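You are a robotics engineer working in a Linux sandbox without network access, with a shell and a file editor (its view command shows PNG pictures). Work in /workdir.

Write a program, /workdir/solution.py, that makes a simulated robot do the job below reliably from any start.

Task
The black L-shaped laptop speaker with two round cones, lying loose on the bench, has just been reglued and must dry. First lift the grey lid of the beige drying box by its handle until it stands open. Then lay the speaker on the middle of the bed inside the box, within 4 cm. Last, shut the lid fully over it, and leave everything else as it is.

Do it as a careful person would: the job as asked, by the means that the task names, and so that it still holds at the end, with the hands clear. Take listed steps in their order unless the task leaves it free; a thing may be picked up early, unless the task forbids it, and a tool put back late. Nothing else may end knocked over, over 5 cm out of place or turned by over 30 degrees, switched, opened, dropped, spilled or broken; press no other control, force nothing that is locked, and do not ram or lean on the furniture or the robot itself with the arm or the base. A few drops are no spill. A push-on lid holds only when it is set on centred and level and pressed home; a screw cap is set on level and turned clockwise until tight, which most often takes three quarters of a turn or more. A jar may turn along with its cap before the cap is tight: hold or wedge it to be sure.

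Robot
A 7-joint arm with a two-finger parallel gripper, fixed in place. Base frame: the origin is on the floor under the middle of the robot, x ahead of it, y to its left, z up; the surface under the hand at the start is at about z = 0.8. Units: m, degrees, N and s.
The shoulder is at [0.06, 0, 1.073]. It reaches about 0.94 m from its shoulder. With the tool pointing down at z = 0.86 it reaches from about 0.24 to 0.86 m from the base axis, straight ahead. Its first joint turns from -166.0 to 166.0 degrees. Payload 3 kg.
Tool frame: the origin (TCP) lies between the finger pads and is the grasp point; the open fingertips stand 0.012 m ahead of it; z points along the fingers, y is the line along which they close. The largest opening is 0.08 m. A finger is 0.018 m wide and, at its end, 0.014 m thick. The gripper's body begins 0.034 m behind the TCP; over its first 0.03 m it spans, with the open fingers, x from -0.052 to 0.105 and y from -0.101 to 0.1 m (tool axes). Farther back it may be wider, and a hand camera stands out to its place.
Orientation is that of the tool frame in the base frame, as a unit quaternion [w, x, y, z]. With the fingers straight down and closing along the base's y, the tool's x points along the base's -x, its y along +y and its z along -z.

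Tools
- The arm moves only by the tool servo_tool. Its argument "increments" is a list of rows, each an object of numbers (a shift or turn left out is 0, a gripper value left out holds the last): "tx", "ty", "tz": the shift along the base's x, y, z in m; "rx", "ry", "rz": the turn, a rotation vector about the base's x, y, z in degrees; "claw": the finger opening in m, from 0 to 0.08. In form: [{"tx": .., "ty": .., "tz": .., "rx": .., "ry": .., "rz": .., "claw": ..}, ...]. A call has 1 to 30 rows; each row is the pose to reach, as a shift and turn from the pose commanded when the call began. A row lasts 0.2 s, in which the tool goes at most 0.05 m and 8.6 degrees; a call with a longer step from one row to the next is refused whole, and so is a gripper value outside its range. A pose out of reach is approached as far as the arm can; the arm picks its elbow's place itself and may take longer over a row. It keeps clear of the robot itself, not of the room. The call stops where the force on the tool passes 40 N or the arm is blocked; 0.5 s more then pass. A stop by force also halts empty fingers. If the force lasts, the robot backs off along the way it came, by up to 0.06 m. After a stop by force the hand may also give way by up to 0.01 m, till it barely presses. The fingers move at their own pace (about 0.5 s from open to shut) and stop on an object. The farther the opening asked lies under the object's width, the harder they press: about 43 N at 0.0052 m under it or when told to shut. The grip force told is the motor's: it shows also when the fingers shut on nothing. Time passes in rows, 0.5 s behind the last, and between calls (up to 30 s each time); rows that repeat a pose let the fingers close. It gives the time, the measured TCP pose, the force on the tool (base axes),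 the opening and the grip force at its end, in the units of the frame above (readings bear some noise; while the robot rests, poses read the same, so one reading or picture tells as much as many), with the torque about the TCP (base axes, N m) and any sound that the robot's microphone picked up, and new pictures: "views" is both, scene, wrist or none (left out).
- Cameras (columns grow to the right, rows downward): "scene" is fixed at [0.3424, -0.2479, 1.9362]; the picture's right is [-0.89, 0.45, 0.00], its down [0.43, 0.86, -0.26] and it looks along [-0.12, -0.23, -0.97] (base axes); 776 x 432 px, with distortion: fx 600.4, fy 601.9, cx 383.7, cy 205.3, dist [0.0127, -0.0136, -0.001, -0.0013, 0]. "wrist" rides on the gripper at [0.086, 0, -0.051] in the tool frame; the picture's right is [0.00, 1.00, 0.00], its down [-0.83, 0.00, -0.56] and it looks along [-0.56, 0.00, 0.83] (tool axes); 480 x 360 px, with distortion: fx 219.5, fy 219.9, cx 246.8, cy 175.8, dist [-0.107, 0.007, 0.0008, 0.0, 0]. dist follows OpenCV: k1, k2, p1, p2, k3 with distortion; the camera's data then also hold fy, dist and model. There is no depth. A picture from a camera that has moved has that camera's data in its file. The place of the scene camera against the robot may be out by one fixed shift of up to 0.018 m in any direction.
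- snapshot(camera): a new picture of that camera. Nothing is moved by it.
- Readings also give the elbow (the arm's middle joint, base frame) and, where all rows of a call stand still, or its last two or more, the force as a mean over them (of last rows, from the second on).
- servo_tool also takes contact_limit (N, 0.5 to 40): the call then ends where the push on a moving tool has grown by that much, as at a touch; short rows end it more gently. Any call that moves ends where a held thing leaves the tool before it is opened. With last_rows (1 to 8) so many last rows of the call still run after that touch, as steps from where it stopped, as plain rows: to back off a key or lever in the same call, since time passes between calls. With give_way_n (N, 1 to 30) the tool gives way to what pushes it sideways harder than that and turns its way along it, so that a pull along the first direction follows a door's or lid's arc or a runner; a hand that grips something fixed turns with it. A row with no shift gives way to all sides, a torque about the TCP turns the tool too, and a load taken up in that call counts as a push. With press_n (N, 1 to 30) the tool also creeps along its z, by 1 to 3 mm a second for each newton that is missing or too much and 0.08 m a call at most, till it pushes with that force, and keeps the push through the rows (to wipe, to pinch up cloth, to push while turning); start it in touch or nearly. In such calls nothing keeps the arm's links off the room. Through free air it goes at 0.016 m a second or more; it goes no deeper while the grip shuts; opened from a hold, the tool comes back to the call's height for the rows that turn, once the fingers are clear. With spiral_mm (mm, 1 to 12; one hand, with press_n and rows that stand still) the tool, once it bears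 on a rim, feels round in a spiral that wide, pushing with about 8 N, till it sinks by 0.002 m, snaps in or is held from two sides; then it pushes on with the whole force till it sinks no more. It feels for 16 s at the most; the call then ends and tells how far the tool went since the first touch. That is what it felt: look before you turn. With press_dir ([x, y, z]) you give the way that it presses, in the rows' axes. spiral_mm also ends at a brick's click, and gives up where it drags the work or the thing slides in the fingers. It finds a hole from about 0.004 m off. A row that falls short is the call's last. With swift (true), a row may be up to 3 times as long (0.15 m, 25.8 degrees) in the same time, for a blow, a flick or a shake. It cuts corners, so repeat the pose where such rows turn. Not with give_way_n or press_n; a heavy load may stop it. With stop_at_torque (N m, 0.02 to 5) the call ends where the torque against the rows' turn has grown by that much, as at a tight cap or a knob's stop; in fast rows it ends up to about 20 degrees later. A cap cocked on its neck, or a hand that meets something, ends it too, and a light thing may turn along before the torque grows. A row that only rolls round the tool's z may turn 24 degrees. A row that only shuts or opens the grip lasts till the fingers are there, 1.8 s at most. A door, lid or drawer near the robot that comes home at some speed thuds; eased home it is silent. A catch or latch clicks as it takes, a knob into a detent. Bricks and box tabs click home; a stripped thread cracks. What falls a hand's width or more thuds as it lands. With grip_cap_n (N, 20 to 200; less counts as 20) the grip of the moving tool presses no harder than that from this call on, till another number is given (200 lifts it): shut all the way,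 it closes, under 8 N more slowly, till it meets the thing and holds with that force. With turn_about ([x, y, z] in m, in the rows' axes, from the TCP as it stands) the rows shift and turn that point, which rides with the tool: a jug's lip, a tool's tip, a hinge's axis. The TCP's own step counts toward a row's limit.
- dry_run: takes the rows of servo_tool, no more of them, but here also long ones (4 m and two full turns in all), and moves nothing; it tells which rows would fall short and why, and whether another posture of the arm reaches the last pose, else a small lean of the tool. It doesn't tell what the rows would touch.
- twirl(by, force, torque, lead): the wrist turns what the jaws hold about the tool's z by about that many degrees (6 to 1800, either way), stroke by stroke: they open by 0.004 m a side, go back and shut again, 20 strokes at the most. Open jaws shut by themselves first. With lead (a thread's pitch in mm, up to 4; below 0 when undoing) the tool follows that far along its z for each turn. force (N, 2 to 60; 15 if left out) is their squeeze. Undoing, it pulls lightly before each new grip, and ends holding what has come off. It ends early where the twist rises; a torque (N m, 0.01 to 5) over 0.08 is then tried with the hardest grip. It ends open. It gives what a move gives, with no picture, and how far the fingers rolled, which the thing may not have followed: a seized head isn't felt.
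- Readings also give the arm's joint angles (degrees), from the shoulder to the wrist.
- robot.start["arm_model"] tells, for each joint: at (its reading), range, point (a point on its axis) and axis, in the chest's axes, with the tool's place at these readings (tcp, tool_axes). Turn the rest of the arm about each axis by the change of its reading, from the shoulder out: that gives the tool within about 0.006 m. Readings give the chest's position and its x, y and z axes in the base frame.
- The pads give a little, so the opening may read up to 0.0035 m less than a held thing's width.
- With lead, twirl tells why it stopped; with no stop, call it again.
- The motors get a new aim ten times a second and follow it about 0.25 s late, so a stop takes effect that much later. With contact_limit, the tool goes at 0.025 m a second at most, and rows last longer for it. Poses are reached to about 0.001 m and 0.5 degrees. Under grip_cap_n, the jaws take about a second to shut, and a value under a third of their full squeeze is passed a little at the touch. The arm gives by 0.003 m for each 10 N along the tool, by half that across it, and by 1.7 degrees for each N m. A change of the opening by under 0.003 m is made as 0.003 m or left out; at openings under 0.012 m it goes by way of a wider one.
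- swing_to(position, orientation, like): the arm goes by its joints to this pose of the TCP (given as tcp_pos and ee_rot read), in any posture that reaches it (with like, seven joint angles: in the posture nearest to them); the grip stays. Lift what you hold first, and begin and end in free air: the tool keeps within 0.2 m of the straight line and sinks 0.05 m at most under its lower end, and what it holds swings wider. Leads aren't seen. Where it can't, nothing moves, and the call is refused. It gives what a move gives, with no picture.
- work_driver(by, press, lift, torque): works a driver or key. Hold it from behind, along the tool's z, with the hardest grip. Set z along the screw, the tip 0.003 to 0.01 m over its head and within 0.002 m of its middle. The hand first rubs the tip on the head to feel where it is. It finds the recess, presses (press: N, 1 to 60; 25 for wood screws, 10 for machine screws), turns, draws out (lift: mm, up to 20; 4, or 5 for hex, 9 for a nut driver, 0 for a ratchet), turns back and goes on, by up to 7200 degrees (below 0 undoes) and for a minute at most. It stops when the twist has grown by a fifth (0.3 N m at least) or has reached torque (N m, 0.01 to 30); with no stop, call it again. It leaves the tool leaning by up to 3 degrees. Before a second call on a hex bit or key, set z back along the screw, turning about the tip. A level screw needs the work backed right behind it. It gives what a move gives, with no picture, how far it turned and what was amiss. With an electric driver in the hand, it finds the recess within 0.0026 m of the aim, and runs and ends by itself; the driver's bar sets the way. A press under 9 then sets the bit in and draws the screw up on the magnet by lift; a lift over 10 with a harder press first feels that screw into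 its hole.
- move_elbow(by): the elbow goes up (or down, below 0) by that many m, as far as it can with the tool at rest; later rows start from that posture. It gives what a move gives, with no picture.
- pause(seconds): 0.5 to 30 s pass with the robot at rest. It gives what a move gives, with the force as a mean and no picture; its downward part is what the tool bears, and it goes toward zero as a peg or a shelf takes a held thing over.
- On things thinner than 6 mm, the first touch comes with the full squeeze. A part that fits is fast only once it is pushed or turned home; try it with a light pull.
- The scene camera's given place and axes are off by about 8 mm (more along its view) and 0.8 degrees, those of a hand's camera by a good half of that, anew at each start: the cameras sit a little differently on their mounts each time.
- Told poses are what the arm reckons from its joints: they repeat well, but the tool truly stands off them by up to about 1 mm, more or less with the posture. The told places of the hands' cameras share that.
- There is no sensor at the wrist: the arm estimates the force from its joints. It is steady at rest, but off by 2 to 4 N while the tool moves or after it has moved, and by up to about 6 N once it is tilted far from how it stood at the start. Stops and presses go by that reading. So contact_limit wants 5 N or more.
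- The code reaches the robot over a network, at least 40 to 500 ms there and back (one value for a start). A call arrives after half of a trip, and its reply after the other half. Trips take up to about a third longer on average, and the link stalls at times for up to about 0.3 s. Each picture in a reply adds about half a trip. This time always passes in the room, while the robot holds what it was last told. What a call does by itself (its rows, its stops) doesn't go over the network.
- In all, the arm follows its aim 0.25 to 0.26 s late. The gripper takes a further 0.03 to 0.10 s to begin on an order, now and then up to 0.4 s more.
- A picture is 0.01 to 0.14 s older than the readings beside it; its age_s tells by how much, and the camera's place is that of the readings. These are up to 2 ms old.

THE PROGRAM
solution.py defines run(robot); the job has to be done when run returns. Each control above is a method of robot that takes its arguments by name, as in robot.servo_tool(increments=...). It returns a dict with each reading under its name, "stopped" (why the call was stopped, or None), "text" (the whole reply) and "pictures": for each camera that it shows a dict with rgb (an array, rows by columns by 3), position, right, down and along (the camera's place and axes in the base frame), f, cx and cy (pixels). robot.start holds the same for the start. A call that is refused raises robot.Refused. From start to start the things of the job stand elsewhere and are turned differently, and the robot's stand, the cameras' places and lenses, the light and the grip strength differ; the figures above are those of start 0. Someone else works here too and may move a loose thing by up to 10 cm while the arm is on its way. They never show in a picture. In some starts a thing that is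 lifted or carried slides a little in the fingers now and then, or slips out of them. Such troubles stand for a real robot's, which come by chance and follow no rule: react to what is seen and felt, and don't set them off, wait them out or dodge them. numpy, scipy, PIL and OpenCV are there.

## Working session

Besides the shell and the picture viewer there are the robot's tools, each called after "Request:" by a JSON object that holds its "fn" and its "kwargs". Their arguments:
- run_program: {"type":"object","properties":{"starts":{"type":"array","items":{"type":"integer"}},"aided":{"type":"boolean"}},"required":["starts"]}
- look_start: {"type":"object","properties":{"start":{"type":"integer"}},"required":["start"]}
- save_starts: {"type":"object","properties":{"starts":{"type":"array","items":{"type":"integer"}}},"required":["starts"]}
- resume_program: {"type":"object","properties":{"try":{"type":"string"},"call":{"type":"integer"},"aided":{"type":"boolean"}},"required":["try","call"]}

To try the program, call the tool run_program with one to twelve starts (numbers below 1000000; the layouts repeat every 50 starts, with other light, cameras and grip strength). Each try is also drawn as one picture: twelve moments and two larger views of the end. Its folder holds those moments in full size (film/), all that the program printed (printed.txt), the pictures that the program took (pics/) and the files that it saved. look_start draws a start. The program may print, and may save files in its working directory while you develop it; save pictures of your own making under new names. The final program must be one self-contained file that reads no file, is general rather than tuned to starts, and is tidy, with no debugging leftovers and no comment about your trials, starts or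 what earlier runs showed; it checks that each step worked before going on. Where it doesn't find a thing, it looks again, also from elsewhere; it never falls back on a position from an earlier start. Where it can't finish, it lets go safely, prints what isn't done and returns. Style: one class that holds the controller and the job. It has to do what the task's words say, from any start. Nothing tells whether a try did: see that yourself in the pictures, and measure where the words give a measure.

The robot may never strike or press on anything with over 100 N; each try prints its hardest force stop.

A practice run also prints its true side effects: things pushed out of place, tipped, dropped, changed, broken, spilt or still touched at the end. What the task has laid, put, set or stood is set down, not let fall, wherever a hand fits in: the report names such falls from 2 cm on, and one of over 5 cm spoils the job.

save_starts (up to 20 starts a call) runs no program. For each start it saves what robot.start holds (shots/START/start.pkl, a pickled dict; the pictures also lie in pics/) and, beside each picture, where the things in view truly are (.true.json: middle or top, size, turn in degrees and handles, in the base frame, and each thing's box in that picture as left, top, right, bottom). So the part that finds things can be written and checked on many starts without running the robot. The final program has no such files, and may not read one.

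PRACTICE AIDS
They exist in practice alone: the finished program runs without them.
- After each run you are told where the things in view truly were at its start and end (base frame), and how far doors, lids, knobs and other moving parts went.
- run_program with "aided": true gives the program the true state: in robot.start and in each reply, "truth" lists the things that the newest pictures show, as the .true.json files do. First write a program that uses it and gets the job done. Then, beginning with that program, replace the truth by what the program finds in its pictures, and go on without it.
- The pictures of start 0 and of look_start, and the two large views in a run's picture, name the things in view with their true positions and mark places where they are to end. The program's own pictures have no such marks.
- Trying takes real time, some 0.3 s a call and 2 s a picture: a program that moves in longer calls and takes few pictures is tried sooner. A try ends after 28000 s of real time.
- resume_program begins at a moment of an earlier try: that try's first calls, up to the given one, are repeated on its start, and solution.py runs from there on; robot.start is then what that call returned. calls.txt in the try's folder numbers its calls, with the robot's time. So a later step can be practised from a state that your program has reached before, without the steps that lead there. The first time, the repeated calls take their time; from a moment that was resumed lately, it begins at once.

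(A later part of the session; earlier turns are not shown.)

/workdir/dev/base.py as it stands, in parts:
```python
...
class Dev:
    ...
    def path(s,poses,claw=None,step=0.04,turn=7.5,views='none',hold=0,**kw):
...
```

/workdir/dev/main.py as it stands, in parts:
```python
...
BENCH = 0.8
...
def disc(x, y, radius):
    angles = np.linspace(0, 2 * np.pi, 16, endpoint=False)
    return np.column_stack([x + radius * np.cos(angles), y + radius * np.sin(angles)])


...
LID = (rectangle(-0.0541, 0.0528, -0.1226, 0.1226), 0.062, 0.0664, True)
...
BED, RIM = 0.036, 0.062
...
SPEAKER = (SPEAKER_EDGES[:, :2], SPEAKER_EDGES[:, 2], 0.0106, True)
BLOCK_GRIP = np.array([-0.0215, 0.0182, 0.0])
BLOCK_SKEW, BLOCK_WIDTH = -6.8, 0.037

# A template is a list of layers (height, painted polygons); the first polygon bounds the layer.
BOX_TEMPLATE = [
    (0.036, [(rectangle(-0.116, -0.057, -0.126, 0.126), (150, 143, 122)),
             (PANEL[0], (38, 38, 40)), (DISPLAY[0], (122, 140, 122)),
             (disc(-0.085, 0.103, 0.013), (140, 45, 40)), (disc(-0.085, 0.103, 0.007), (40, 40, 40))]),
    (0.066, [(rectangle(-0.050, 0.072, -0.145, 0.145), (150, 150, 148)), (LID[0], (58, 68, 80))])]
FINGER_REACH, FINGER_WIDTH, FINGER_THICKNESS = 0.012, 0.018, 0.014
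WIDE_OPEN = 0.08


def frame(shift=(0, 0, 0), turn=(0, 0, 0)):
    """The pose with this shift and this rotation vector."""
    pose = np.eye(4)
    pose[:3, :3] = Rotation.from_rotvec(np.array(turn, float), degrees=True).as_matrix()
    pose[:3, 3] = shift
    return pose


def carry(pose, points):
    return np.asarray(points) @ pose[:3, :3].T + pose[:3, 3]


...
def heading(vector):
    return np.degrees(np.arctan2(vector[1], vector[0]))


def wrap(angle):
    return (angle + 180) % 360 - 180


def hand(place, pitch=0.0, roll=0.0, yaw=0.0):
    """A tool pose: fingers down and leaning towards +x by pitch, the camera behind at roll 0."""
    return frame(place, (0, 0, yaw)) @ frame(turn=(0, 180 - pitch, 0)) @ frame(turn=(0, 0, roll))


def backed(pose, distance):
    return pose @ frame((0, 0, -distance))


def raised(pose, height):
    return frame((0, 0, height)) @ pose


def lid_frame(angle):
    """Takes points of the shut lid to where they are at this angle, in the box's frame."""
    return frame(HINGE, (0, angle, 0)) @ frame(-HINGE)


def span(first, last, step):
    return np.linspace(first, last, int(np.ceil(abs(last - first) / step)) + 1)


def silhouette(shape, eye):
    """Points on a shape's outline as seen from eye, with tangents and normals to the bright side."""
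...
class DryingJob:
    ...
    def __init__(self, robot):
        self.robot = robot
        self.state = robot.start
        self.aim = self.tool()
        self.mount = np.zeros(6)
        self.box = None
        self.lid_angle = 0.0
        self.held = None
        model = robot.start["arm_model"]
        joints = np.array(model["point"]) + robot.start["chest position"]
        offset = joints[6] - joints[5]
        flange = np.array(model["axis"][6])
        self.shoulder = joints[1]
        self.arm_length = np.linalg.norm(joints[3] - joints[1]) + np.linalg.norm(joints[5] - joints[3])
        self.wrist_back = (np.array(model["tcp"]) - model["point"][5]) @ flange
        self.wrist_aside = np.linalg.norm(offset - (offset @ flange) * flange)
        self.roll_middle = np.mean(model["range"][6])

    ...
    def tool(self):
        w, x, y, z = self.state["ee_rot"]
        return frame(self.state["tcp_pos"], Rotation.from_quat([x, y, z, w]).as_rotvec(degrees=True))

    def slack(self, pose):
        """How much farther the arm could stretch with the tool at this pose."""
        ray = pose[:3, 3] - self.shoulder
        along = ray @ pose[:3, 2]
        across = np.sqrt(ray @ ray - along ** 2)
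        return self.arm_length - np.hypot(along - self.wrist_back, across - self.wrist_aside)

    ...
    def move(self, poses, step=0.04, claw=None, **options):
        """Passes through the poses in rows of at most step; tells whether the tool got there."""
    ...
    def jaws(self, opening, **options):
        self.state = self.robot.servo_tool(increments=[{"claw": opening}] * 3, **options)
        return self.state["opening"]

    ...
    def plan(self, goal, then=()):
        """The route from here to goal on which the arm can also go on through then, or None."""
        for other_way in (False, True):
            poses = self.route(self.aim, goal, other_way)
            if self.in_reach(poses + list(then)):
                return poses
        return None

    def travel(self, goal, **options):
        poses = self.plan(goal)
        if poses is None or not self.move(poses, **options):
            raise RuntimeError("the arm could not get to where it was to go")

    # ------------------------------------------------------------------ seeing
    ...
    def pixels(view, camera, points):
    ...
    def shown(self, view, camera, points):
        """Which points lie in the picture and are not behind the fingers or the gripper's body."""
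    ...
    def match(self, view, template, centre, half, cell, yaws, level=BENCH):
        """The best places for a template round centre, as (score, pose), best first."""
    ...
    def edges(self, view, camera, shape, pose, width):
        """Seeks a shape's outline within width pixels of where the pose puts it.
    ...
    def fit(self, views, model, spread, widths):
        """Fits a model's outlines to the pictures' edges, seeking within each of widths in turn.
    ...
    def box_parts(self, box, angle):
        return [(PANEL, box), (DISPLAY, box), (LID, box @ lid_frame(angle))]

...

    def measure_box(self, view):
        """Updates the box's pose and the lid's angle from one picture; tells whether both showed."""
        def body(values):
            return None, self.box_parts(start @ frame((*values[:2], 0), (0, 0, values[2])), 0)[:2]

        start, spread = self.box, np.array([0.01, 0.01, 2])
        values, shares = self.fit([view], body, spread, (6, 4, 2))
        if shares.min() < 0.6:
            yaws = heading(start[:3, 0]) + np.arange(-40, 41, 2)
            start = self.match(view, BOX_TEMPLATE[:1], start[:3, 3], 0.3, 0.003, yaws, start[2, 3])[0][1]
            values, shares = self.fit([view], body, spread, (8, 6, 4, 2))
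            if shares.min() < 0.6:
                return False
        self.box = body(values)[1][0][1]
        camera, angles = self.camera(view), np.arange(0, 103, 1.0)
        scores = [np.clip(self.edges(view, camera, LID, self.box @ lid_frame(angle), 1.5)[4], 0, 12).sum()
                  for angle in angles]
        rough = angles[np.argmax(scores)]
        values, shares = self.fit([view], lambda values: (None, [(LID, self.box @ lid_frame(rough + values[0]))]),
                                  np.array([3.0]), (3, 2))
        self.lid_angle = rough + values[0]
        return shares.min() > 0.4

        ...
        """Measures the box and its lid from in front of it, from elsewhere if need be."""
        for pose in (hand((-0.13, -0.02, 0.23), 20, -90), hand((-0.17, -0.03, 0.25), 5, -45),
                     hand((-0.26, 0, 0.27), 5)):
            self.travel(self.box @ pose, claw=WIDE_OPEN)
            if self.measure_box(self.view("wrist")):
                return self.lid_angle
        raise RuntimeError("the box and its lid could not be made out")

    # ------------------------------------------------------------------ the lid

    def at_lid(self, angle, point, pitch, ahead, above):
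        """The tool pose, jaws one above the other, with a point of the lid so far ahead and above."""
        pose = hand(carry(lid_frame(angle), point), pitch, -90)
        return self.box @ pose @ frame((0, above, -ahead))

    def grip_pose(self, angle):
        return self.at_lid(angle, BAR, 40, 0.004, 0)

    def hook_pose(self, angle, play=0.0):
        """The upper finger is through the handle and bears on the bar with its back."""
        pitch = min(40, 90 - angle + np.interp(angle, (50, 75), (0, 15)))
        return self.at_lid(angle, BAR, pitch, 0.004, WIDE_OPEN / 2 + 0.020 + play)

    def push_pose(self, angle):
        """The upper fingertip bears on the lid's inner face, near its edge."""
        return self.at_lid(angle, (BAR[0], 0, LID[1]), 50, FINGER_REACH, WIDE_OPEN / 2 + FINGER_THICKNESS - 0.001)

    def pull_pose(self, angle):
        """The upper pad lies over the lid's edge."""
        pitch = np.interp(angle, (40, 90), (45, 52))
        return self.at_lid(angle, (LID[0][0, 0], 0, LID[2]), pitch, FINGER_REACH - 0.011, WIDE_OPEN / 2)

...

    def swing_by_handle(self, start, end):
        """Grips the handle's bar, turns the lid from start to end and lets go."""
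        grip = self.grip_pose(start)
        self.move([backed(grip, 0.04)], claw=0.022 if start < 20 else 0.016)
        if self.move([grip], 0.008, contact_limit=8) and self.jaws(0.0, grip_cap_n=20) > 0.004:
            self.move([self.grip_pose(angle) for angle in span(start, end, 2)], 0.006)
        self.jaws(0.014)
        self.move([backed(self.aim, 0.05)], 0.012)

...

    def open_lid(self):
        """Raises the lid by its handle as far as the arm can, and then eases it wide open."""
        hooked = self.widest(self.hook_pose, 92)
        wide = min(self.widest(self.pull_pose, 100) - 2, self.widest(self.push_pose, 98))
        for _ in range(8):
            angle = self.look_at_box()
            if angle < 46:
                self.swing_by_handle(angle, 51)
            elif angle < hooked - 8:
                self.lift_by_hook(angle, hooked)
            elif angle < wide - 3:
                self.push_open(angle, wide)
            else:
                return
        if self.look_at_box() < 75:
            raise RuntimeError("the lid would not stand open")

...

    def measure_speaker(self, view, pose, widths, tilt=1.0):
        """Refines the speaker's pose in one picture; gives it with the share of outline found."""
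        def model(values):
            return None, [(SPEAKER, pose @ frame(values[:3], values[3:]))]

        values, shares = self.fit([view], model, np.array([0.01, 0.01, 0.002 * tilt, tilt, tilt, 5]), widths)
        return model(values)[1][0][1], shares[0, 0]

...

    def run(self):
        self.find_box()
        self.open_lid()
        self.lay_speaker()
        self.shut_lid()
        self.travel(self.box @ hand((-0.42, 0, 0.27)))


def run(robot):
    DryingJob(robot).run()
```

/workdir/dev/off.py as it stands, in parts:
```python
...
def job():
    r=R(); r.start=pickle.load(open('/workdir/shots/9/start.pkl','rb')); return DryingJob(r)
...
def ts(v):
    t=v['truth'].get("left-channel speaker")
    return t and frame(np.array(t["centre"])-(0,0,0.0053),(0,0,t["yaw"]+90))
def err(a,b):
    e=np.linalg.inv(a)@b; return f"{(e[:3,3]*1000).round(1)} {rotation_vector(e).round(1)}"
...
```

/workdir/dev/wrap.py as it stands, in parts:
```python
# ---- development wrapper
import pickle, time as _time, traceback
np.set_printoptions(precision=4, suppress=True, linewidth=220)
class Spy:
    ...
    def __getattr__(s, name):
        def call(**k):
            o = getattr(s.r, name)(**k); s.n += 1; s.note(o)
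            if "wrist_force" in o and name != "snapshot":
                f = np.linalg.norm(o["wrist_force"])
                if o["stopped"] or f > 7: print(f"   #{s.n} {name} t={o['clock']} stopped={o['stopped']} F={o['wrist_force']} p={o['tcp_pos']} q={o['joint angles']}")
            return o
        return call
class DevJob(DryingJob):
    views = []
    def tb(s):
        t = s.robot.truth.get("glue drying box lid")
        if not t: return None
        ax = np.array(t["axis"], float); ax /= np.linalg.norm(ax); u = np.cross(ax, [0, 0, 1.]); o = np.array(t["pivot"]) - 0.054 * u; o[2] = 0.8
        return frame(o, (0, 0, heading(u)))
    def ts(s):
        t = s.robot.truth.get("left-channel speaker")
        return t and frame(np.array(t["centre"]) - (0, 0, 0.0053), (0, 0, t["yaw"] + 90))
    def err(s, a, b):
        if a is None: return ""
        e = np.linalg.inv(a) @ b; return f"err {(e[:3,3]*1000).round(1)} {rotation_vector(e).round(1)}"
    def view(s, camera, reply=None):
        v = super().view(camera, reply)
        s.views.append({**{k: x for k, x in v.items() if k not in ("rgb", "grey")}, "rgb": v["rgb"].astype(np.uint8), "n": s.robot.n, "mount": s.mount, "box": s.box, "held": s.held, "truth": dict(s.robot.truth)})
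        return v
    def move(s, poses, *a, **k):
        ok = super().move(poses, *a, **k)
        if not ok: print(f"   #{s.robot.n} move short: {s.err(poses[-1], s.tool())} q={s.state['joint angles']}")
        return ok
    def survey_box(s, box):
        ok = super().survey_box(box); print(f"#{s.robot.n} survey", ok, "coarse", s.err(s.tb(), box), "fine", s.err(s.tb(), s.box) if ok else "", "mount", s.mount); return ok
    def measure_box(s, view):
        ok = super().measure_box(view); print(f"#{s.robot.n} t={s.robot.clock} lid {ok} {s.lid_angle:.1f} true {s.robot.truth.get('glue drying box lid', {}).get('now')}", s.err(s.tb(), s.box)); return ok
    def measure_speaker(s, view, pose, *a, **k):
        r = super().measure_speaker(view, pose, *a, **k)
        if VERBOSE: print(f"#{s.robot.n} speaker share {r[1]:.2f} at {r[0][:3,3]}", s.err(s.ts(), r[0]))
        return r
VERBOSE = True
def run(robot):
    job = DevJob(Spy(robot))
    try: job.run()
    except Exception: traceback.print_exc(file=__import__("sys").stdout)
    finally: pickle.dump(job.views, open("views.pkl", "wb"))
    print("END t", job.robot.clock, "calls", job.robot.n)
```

```bash
cd /workdir && cp dev/main.py dev/main_v0.py && python - <<'E'
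s=open('dev/main.py').read()

s=s.replace('''def frame(shift=(0, 0, 0), turn=(0, 0, 0)):
    """The pose with this shift and this rotation vector."""
    pose = np.eye(4)
    pose[:3, :3] = Rotation.from_rotvec(np.array(turn, float), degrees=True).as_matrix()
    pose[:3, 3] = shift
    return pose
''','''def frame(shift=(0, 0, 0), turn=(0, 0, 0)):
    """The pose with this shift and this rotation vector, or a stack of such poses."""
    rotation = Rotation.from_rotvec(np.array(turn, float), degrees=True).as_matrix()
    pose = np.zeros(rotation.shape[:-2] + (4, 4))
    pose[..., :3, :3], pose[..., :3, 3], pose[..., 3, 3] = rotation, shift, 1
    return pose
''')
a=s.index("BLOCK_GRIP ="); b=s.index("# A template is")
s=s[:a]+'''RING = (0.012, -0.025)
# A grip is (where on the speaker, the heading of the hand, the width between the fingers).
BLOCK_GRIPS = [((-0.0215, 0.0177, 0), yaw, 0.0372) for yaw in (-6.8, 173.2)]
PLATE_GRIPS = [((0.0055, -0.070, 0), yaw, 0.0269) for yaw in (86.8, -93.2)]

'''+s[b:]
s=s.replace("WIDE_OPEN = 0.08\n","CAMERA_CORNER = (0.105, 0, -0.034)\nWIDE_OPEN = 0.08\n")
s=s.replace('''        self.held = None
''','''        self.speaker = None
        self.held = None
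        self.random = np.random.default_rng(0)
''')
s=s.replace('''        poses = self.plan(goal)
        if poses is None or not self.move(poses, **options):
            raise RuntimeError("the arm could not get to where it was to go")
''','''        poses = self.plan(goal)
        return poses is not None and self.move(poses, **options)
''')

a=s.index("    def measure_box("); b=s.index("    # ------------------------------------------------------------------ the lid")
s=s[:a]+'''    def measure_box(self, views):
        """Updates the box's pose and the lid's angle from pictures; tells whether both showed."""
        def body(values):
            return None, self.box_parts(start @ frame((*values[:2], 0), (0, 0, values[2])), 0)[:2]

        def lid(values):
            return None, [(LID, self.box @ lid_frame(rough + values[0]))]

        start, spread = self.box, np.array([0.01, 0.01, 2])
        values, shares = self.fit(views, body, spread, (6, 4, 2))
        if shares.mean(axis=0).min() < 0.6:
            yaws = heading(start[:3, 0]) + np.arange(-40, 41, 2)
            start = self.match(views[-1], BOX_TEMPLATE[:1], start[:3, 3], 0.3, 0.003, yaws, start[2, 3])[0][1]
            values, shares = self.fit(views, body, spread, (8, 6, 4, 2))
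            if shares.mean(axis=0).min() < 0.6:
                return False
        self.box = body(values)[1][0][1]
        angles = np.arange(0, 103, 1.0)
        scores = [sum(np.clip(self.edges(view, self.camera(view), LID, self.box @ lid_frame(angle), 1.5)[4], 0, 12).sum()
                      for view in views) for angle in angles]
        rough = angles[np.argmax(scores)]
        values, shares = self.fit(views, lid, np.array([3.0]), (3, 2))
        self.lid_angle = rough + values[0]
        return shares.max() > 0.5

    def look_at_box(self):
        """Measures the box and its lid; a lid that is not where it should be gets a second look."""
        expected, views = self.lid_angle, []
        poses = [hand((-0.07, -0.02, 0.20), 22, -90), hand((-0.17, -0.02, 0.13), 35, -90)]
        for pose in poses[::-1 if 30 < expected < 75 else 1] + [hand((-0.19, -0.03, 0.23), 5, -45)]:
            if self.travel(self.box @ pose, claw=WIDE_OPEN):
                views.append(self.view("wrist"))
                if self.measure_box(views) and (len(views) > 1 or abs(self.lid_angle - expected) < 5):
                    return self.lid_angle
        raise RuntimeError("the box and its lid could not be made out")

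'''+s[b:]

a=s.index("    def swing_by_handle("); b=s.index("    def open_lid(")
s=s[:a]+'''    def swing_lid(self, pose_at, start, end):
        self.lid_angle = end
        self.move([pose_at(angle) for angle in span(start, end, 2)], 0.006)

    def swing_by_handle(self, start, end):
        """Grips the handle's bar, turns the lid from start to end and lets go."""
        grip = self.grip_pose(start)
        if self.move([backed(grip, 0.04)], claw=0.022 if start < 20 else 0.016):
            if self.move([grip], 0.008, contact_limit=8) and self.jaws(0.0, grip_cap_n=20) > 0.004:
                self.swing_lid(self.grip_pose, start, end)
            self.jaws(0.014)
        self.move([backed(self.aim, 0.05)], 0.012)

    def lift_by_hook(self, start, end):
        """Puts one finger through the handle and raises the lid with it."""
        hook = self.hook_pose(start, 0.0035)
        if self.move([backed(hook, 0.045)]) and self.move([hook], 0.008, contact_limit=8):
            self.swing_lid(self.hook_pose, start, end)
        self.move([backed(self.aim, 0.05)], 0.012)

    def push_open(self, start, end):
        if self.move([self.push_pose(start - 20)]):
            self.swing_lid(self.push_pose, start - 10, end)
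        self.move([backed(self.aim, 0.05)], 0.012)

    def pull_forward(self, start, end):
        """Reaches over the lid's edge and draws it down to where the handle can be gripped."""
        pull = self.pull_pose(start)
        over = raised(pull, 0.03)
        if self.move([backed(over, 0.05), over]) and self.move([pull], 0.008):
            self.swing_lid(self.pull_pose, start, end)
        self.move([backed(self.aim, 0.05)], 0.012)

'''+s[b:]

a=s.index("    def measure_speaker("); b=s.index("    def run(self):")
s=s[:a]+'''    def clarity(self, view, poses, reach):
        """For each pose, how well the speaker's outline and ring part dark from bright there."""
        camera = self.camera(view)
        points, _, normals = silhouette(SPEAKER, carry(np.linalg.inv(poses[0]), camera[:3, 3]))
        ring, body = (np.insert(disc(*RING, radius), 2, SPEAKER[2], axis=1) for radius in (0.0135, 0.018))
        sides = np.array([[*(points - reach * normals), *body], [*(points + reach * normals), *ring]])
        sides = sides[:, None] @ poses[:, :3, :3].swapaxes(1, 2) + poses[:, None, :3, 3]
        dark, bright = (cv2.remap(view["grey"], spots, None, cv2.INTER_LINEAR) + 10
                        for spots in self.pixels(view, camera, sides).astype(np.float32))
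        marks = np.clip(np.log(bright / dark) / 0.3, -1, 1)
        return np.where(self.shown(view, camera, sides[1]), marks, 0.4).mean(axis=1)

    def measure_speaker(self, views, pose, spread, pivot=np.eye(4)):
        """Seeks the speaker round a pose, by shifts and turns in the pivot's axes of about spread."""
        best = np.zeros((1, 6))
        for shrink, reach in ((1, 0.004), (0.4, 0.003), (0.2, 0.002), (0.1, 0.0015), (0.05, 0.001)):
            drawn = best[self.random.integers(len(best), size=800)]
            drawn = np.vstack([best, drawn + self.random.normal(size=drawn.shape) * spread * shrink])
            poses = pose @ pivot @ frame(drawn[:, :3], drawn[:, 3:]) @ np.linalg.inv(pivot)
            scores = np.mean([self.clarity(view, poses, reach) for view in views], axis=0)
            best = drawn[np.argsort(-scores)[:20]]
        return poses[scores.argmax()], scores.max()

    def match_speaker(self, view, centre, half, cell, level=BENCH):
        outline = SPEAKER[0]
        margin = cv2.convexHull(np.vstack([outline + step for step in disc(0, 0, 0.012)]).astype(np.float32))[:, 0]
        template = [(0.008, [(margin, (150, 150, 150)), (outline, (45, 45, 45))])]
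        return self.match(view, template, centre, half, cell, np.arange(0, 360, 6), level)

    def in_box_frame(self, pose):
        return np.linalg.inv(self.box) @ pose

    def look_on_bench(self, place):
        """Looks down on this place of the bench; tells whether the speaker lies about there."""
        ray = place - self.shoulder
        pitch = np.interp(np.hypot(*ray[:2]), (0.25, 0.7), (-25, 20))
        if not self.travel(backed(hand((*place[:2], BENCH), pitch, 0, heading(ray)), 0.22), claw=WIDE_OPEN):
            return False
        view = self.view("wrist")
        for _, pose in self.match_speaker(view, place, 0.33, 0.003):
            pose, clarity = self.measure_speaker([view], pose, (0.003, 0.003, 0, 0, 0, 3))
            if clarity > 0.7:
                self.speaker = pose
                return True
        return False

    def look_in_box(self):
        """Looks into the box from two sides; tells whether the speaker lies in it or on it."""
        views = []
        for pose in (hand((-0.05, -0.02, 0.20), 22, -90), hand((-0.06, 0.03, 0.17), 22, -90)):
            if self.travel(self.box @ pose, claw=WIDE_OPEN):
                views.append(self.view("wrist"))
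        pose, clarity = self.measure_speaker(views, self.bed_pose(), (0.006, 0.01, 0, 0, 0, 3))
        if clarity > 0.5:
            self.speaker = pose
        return clarity > 0.5

    def find_speaker(self):
        """Looks for the speaker where it was last, and then all along the bench."""
        if self.speaker is None:
            hints = self.match_speaker(self.view("scene", self.robot.start), self.shoulder, 0.6, 0.004)
            self.speaker = hints[0][1]
        if self.in_box_frame(self.speaker)[0, 3] > -0.17 and self.look_in_box():
            return
        ahead = heading(self.box[:3, 3] - self.shoulder)
        fan = [carry(frame(self.shoulder, (0, 0, ahead + swing)), (radius, 0, 0))
               for radius, swing in ((0.33, 0), (0.33, 35), (0.33, -35), (0.55, 0))]
        if not any(self.look_on_bench(place) for place in [self.speaker[:3, 3], *fan]) and not self.look_in_box():
            raise RuntimeError("the speaker was not found")

    def still_there(self):
        """Measures the speaker again from where the hand is; tells whether it lies as it did."""
        pose, clarity = self.measure_speaker([self.view("wrist")], self.speaker, (0.004, 0.004, 0.001, 0.5, 0.5, 2))
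        if clarity > 0.55:
            self.speaker = pose
        return clarity > 0.55

    def still_held(self):
        """Tells whether the speaker is in the fingers, and notes how it sits in them now."""
        if self.state["opening"] < 0.02:
            return False
        view, spread = self.view("wrist"), (0.004, 0.0007, 0.003, 0.5, 7, 0.5)
        self.speaker, clarity = self.measure_speaker([view], self.tool() @ self.held, spread, np.linalg.inv(self.held))
        self.held = np.linalg.inv(self.tool()) @ self.speaker
        return True

    def speaker_grip(self, speaker, grip, pitch):
        """The tool pose for a grip, with the fingertips just above what the speaker lies on."""
        lean = np.radians(pitch)
        height = 0.0015 + FINGER_REACH * np.cos(lean) + FINGER_WIDTH / 2 * abs(np.sin(lean))
        return speaker @ frame(grip[0], (0, 0, grip[1])) @ hand(((0.007 - height) * np.tan(lean), 0, height), pitch)

    def bed_pose(self):
        return self.box @ frame((0.002, 0, BED), (0, 0, 2))

    def grip_choices(self):
        """Grips with their pitches: first those with which the arm can reach into the box."""
        needed = min((pitch for pitch in range(6, 19)
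                      if self.slack(self.speaker_grip(self.bed_pose(), BLOCK_GRIPS[0], pitch)) > 0.01), default=18)
        yield from ((BLOCK_GRIPS[0], pitch) for pitch in (needed, needed - 5))
        yield from ((grip, pitch) for pitch in (0, -15, -30) for grip in BLOCK_GRIPS + PLATE_GRIPS)

    def pick_up(self):
        """Grips the speaker, checking on the way that it still lies there; tells whether it is held."""
        for grip, pitch in self.grip_choices():
            pose = self.speaker_grip(self.speaker, grip, pitch)
            poses = self.plan(raised(pose, 0.06), [pose])
            if poses:
                break
        else:
            raise RuntimeError("the speaker lies out of reach")
        if self.move(poses) and self.still_there():
            pose = self.speaker_grip(self.speaker, grip, pitch)
            if self.move([raised(pose, 0.025)], claw=grip[2] + 0.02):
                self.move([pose], 0.006, contact_limit=8)
            if np.linalg.norm(self.tool()[:3, 3] - pose[:3, 3]) < 0.005 and self.still_there():
                self.held = np.linalg.inv(pose) @ self.speaker
                if abs(self.jaws(0.0, grip_cap_n=45) - grip[2]) < 0.005:
                    return True
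                self.jaws(grip[2] + 0.02)
        self.held = None
        self.move([raised(self.aim, 0.07)], 0.015)
        return False

    def laying_pose(self, target, limit):
        """The tool pose that lays the speaker at target, leaning by up to limit if it must, or None."""
        corners = np.insert(SPEAKER[0], 2, 0, axis=1)
        for lean in sorted(range(-limit, limit + 1), key=abs):
            pose = target @ np.linalg.inv(self.held) @ frame(turn=(0, lean, 0))
            pose = raised(pose, target[2, 3] - carry(pose @ self.held, corners)[:, 2].min())
            if carry(pose, CAMERA_CORNER)[2] > target[2, 3] + 0.005 and self.slack(pose) > 0.008:
                return pose
        return None

    def pose_on_bed(self):
        """The tool pose that lays the speaker on the bed, or None if the grip does not allow it."""
        pose = self.laying_pose(self.bed_pose(), 10)
        fits = pose is not None and self.in_box_frame(pose)[0, 0] < -0.8 and self.in_box_frame(pose)[0, 2] > -0.2
        return pose if fits else None

    def set_down(self, pose):
        """Lowers the speaker till it rests, lets go and backs away."""
        if self.move([raised(pose, 0.015)], 0.008, contact_limit=8):
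            self.move([raised(pose, -0.002)], 0.004, contact_limit=6)
        self.let_go()

    def let_go(self):
        self.speaker, self.held = self.tool() @ self.held, None
        self.jaws(min(self.state["opening"] + 0.014, WIDE_OPEN))
        self.move([raised(self.aim, 0.07)], 0.015)

    def deliver(self):
        """Carries the speaker low over the bench to the bed, or to where it can be gripped better."""
        rest = self.box @ frame((-0.46, 0, 0))
        if not self.move([raised(self.aim, 0.025)], 0.01) or not self.still_held():
            return self.let_go()
        for stops in ([(-0.42, 0.025)], [(-0.19, 0.025)], [(-0.155, 0.052), (-0.095, 0.076), (0, 0.076)]):
            pose = self.pose_on_bed()
            if pose is None:
                pose = self.laying_pose(rest, 40)
                if self.travel(raised(pose, 0.025), step=0.025) and self.still_held():
                    return self.set_down(self.laying_pose(rest, 40))
                return self.let_go()
            poses = [frame(self.box[:3, :3] @ (back, 0, height - BED)) @ pose for back, height in stops]
            arrived = self.travel(poses[0], step=0.025) if len(poses) == 1 else self.move(poses, 0.02)
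            if not (arrived and self.still_held()):
                return self.let_go()
        self.set_down(self.pose_on_bed())

    def lay_speaker(self):
        for _ in range(8):
            self.find_speaker()
            if np.linalg.norm(self.in_box_frame(self.speaker)[:3, 3] - (0, 0, BED)) < 0.03:
                return
            if self.pick_up():
                self.deliver()
        raise RuntimeError("the speaker could not be laid on the bed")

'''+s[b:]
open('dev/main.py','w').write(s)

w=open('dev/wrap.py').read()
w=w.replace('''    def measure_speaker(s, view, pose, *a, **k):
        r = super().measure_speaker(view, pose, *a, **k)
        if VERBOSE: print(f"#{s.robot.n} speaker share {r[1]:.2f} at {r[0][:3,3]}", s.err(s.ts(), r[0]))
        return r
''','''    def measure_speaker(s, views, pose, *a, **k):
        r = super().measure_speaker(views, pose, *a, **k)
        t = s.robot.truth.get("left-channel speaker", {})
        if VERBOSE: print(f"#{s.robot.n} {sys._getframe(1).f_code.co_name} {r[1]:.2f} at {s.in_box_frame(r[0])[:3,3].round(3)} chg {s.err(pose, r[0])[4:]}", s.err(s.ts(), r[0]), t.get("tilt"))
        return r
''').replace("import pickle,","import sys, pickle,").replace("def measure_box(s, view):","def measure_box(s, views):").replace("measure_box(view)","measure_box(views)")
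w=w.replace('''    print("END t"''','''    print("END t"''')
w=w.replace('''if o["stopped"] or f > 7:''','''if o.get("sound") or o.get("sounds"): print("   sound", o.get("sound") or o.get("sounds"))
                if o["stopped"] or f > 7:''')
open('dev/wrap.py','w').write(w)
E
cat > /tmp/a.py <<'E'
import sys,time; sys.path.insert(0,'/workdir/dev')
from off import *
j=job()
allv=[v for v in views(7) if v['n'] in (38,41,44,49,52,55,58,65,68,71)]+[v for v in views('8:19') if v['n']>=15][::3]
for v in allv:
    j.mount=v['mount']; S=ts(v)@frame((0,0,0.0003)); out=[]; t=time.time()
    for k in range(3):
        if v['held'] is not None and v['n']<60:
            piv=np.linalg.inv(S)@v['tool']; st=v['tool']@frame(np.array([[0,0,0],[.006,0,.003],[-.006,0,-.003]][k]),(0,[0,10,-10][k],0))@np.linalg.inv(v['tool'])@S
            p,sh=j.measure_speaker([v],st,(0.004, 0.0007, 0.003, 0.5, 7, 0.5),piv)
        else: p,sh=j.measure_speaker([v],S@frame(np.array([[0,0,0],[.004,.004,0],[-.004,-.004,0]][k]),(0,0,[0,2,-2][k])),(0.004, 0.004, 0.001, 0.5, 0.5, 2))
        out.append(f"{sh:.2f} {err(S,p)}")
    far=j.measure_speaker([v],S@frame((0.0,0.05,0),(0,0,20)),(0.004, 0.004, 0.001, 0.5, 0.5, 2))[1]
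    print(v['n'],' | '.join(out),'false %.2f'%far,'%.1f s'%((time.time()-t)/4))
E
python /tmp/a.py
```

```text
38 0.97 [-0.1 -0.5 -3. ] [0.5 0.  0.2] | 0.97 [-0.2 -0.5 -2.4] [-0.6  0.   0.1] | 0.97 [-0.  -0.4 -1.9] [ 0.4  0.3 -0.3] false 0.12 0.1 s
41 0.88 [-0.1 -0.3 -1.3] [ 0.  -0.5  0.8] | 0.88 [-0.5 -0.1 -0.9] [ 0.3 -0.3  1. ] | 0.88 [-0.4 -0.4 -1.1] [ 0.5 -0.   1.2] false 0.12 0.1 s
44 0.52 [-3.  -0.4  0.2] [0.7 0.7 1. ] | 0.54 [-4.5  0.   1. ] [1.  1.  2.3] | 0.53 [-2.9 -0.5  0.4] [0.9 0.8 0.9] false 0.20 0.1 s
49 0.57 [ 0.7  0.4 -1.6] [ 0.2  0.6 -0.8] | 0.59 [-1.3 -0.1 -1. ] [0.8 0.5 1. ] | 0.58 [ 1.1 -0.8 -1.8] [0.5 0.8 0.8] false 0.29 0.1 s
52 0.57 [ 0.4  0.6 -2.4] [ 0.   0.3 -0.2] | 0.59 [-2.5 -0.  -0.7] [0.7 1.8 0.3] | 0.59 [-1.5 -0.4 -1.4] [0.4 1.1 0.4] false 0.24 0.1 s
55 0.59 [-2.1  0.4 -0.3] [0.4 2.2 0.2] | 0.58 [-2.2  0.7 -0.4] [0.3 2.2 0.1] | 0.59 [-1.3 -0.9 -0.9] [0.3 1.4 0.2] false 0.25 0.1 s
58 0.50 [-2.5  0.4 -0. ] [0.8 2.5 0.5] | 0.50 [-2.3  0.6 -0.2] [0.7 2.6 0.6] | 0.49 [-2.6  1.3 -0. ] [0.9 2.3 0.3] false 0.22 0.1 s
65 0.48 [-3.4  2.6  1.8] [-0.   0.2 -0. ] | 0.48 [-2.8  2.7  0.9] [-0.7 -1.  -0.8] | 0.49 [-4.5  2.9  2.2] [ 0.  -0.  -0.2] false 0.13 0.1 s
68 0.61 [-0.6 -1.7  1.4] [ 0.1 -0.5  0.5] | 0.61 [-1.  -2.   1.8] [ 0.3 -0.9  0.5] | 0.61 [-0.4 -1.4  0.7] [ 0.5 -0.6  0.7] false 0.13 0.1 s
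71 0.59 [-0.9 -2.   0.8] [-0.1  0.3 -0.1] | 0.59 [-0.1 -1.6 -0.2] [0.6 0.2 0.4] | 0.59 [-0.4 -1.8  0.2] [-0.1 -0.1  0. ] false 0.12 0.1 s
15 0.98 [ 0.4  1.1 -0.8] [0.1 1.6 0.3] | 0.98 [ 0.6  1.  -1.9] [0.3 0.3 0. ] | 0.98 [ 0.4  0.9 -1.3] [1.  0.6 0.6] false 0.13 0.1 s
29 0.78 [-0.  -0.3 -0.3] [ 0.1 -0.7  0.2] | 0.78 [-0.5  0.1  0.2] [-0.2 -0.6 -0.2] | 0.79 [ 1.1 -0.7 -1.1] [-0.4 -0.6 -0.7] false 0.21 0.1 s
41 0.97 [ 0.4 -0.6  0.3] [ 0.9 -0.3 -0. ] | 0.97 [ 0.1 -0.4  0.1] [ 0.8 -1.  -0.3] | 0.97 [ 0.3 -0.3  0.1] [ 1.1 -0.3 -0.2] false 0.14 0.1 s
53 0.93 [-0.3 -0.7  0.5] [-0.2  0.4  0.1] | 0.93 [ 0.3 -1.3 -0.3] [-0.  -0.1  0.2] | 0.93 [-0.1 -0.9  0.2] [ 0.  -0.1  0.3] false 0.17 0.1 s
66 0.87 [0.7 1.2 1.7] [ 0.3 -0.2 -0. ] | 0.86 [0.9 1.1 1.4] [ 0.1 -0.7  0.1] | 0.86 [0.6 0.8 1.3] [-0.   0.7  0.1] false 0.20 0.1 s
```

```bash
cd /workdir && python - <<'E'
s=open('dev/main.py').read()
s=s.replace("if clarity > 0.55:","if clarity > 0.42:").replace("return clarity > 0.55","return clarity > 0.42").replace("clarity > 0.5:","clarity > 0.42:").replace("return clarity > 0.5\n","return clarity > 0.42\n").replace("if clarity > 0.7:","if clarity > 0.62:")
open('dev/main.py','w').write(s)
w=open('dev/wrap.py').read()
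w=w.replace('''class DevJob''','''_out = open("log.txt", "w")
_print = print
def print(*a, **k):
    _print(*a, file=_out, flush=True)
    if a and str(a[0]).startswith(("END", "Not", "!!")): _print(*a)
class DevJob''',1).replace('''traceback.print_exc(file=__import__("sys").stdout)''','''print("!!", traceback.format_exc())''')
open('dev/wrap.py','w').write(w)
E
cat dev/main.py dev/wrap.py > solution.py
```

```text
(no output)
```

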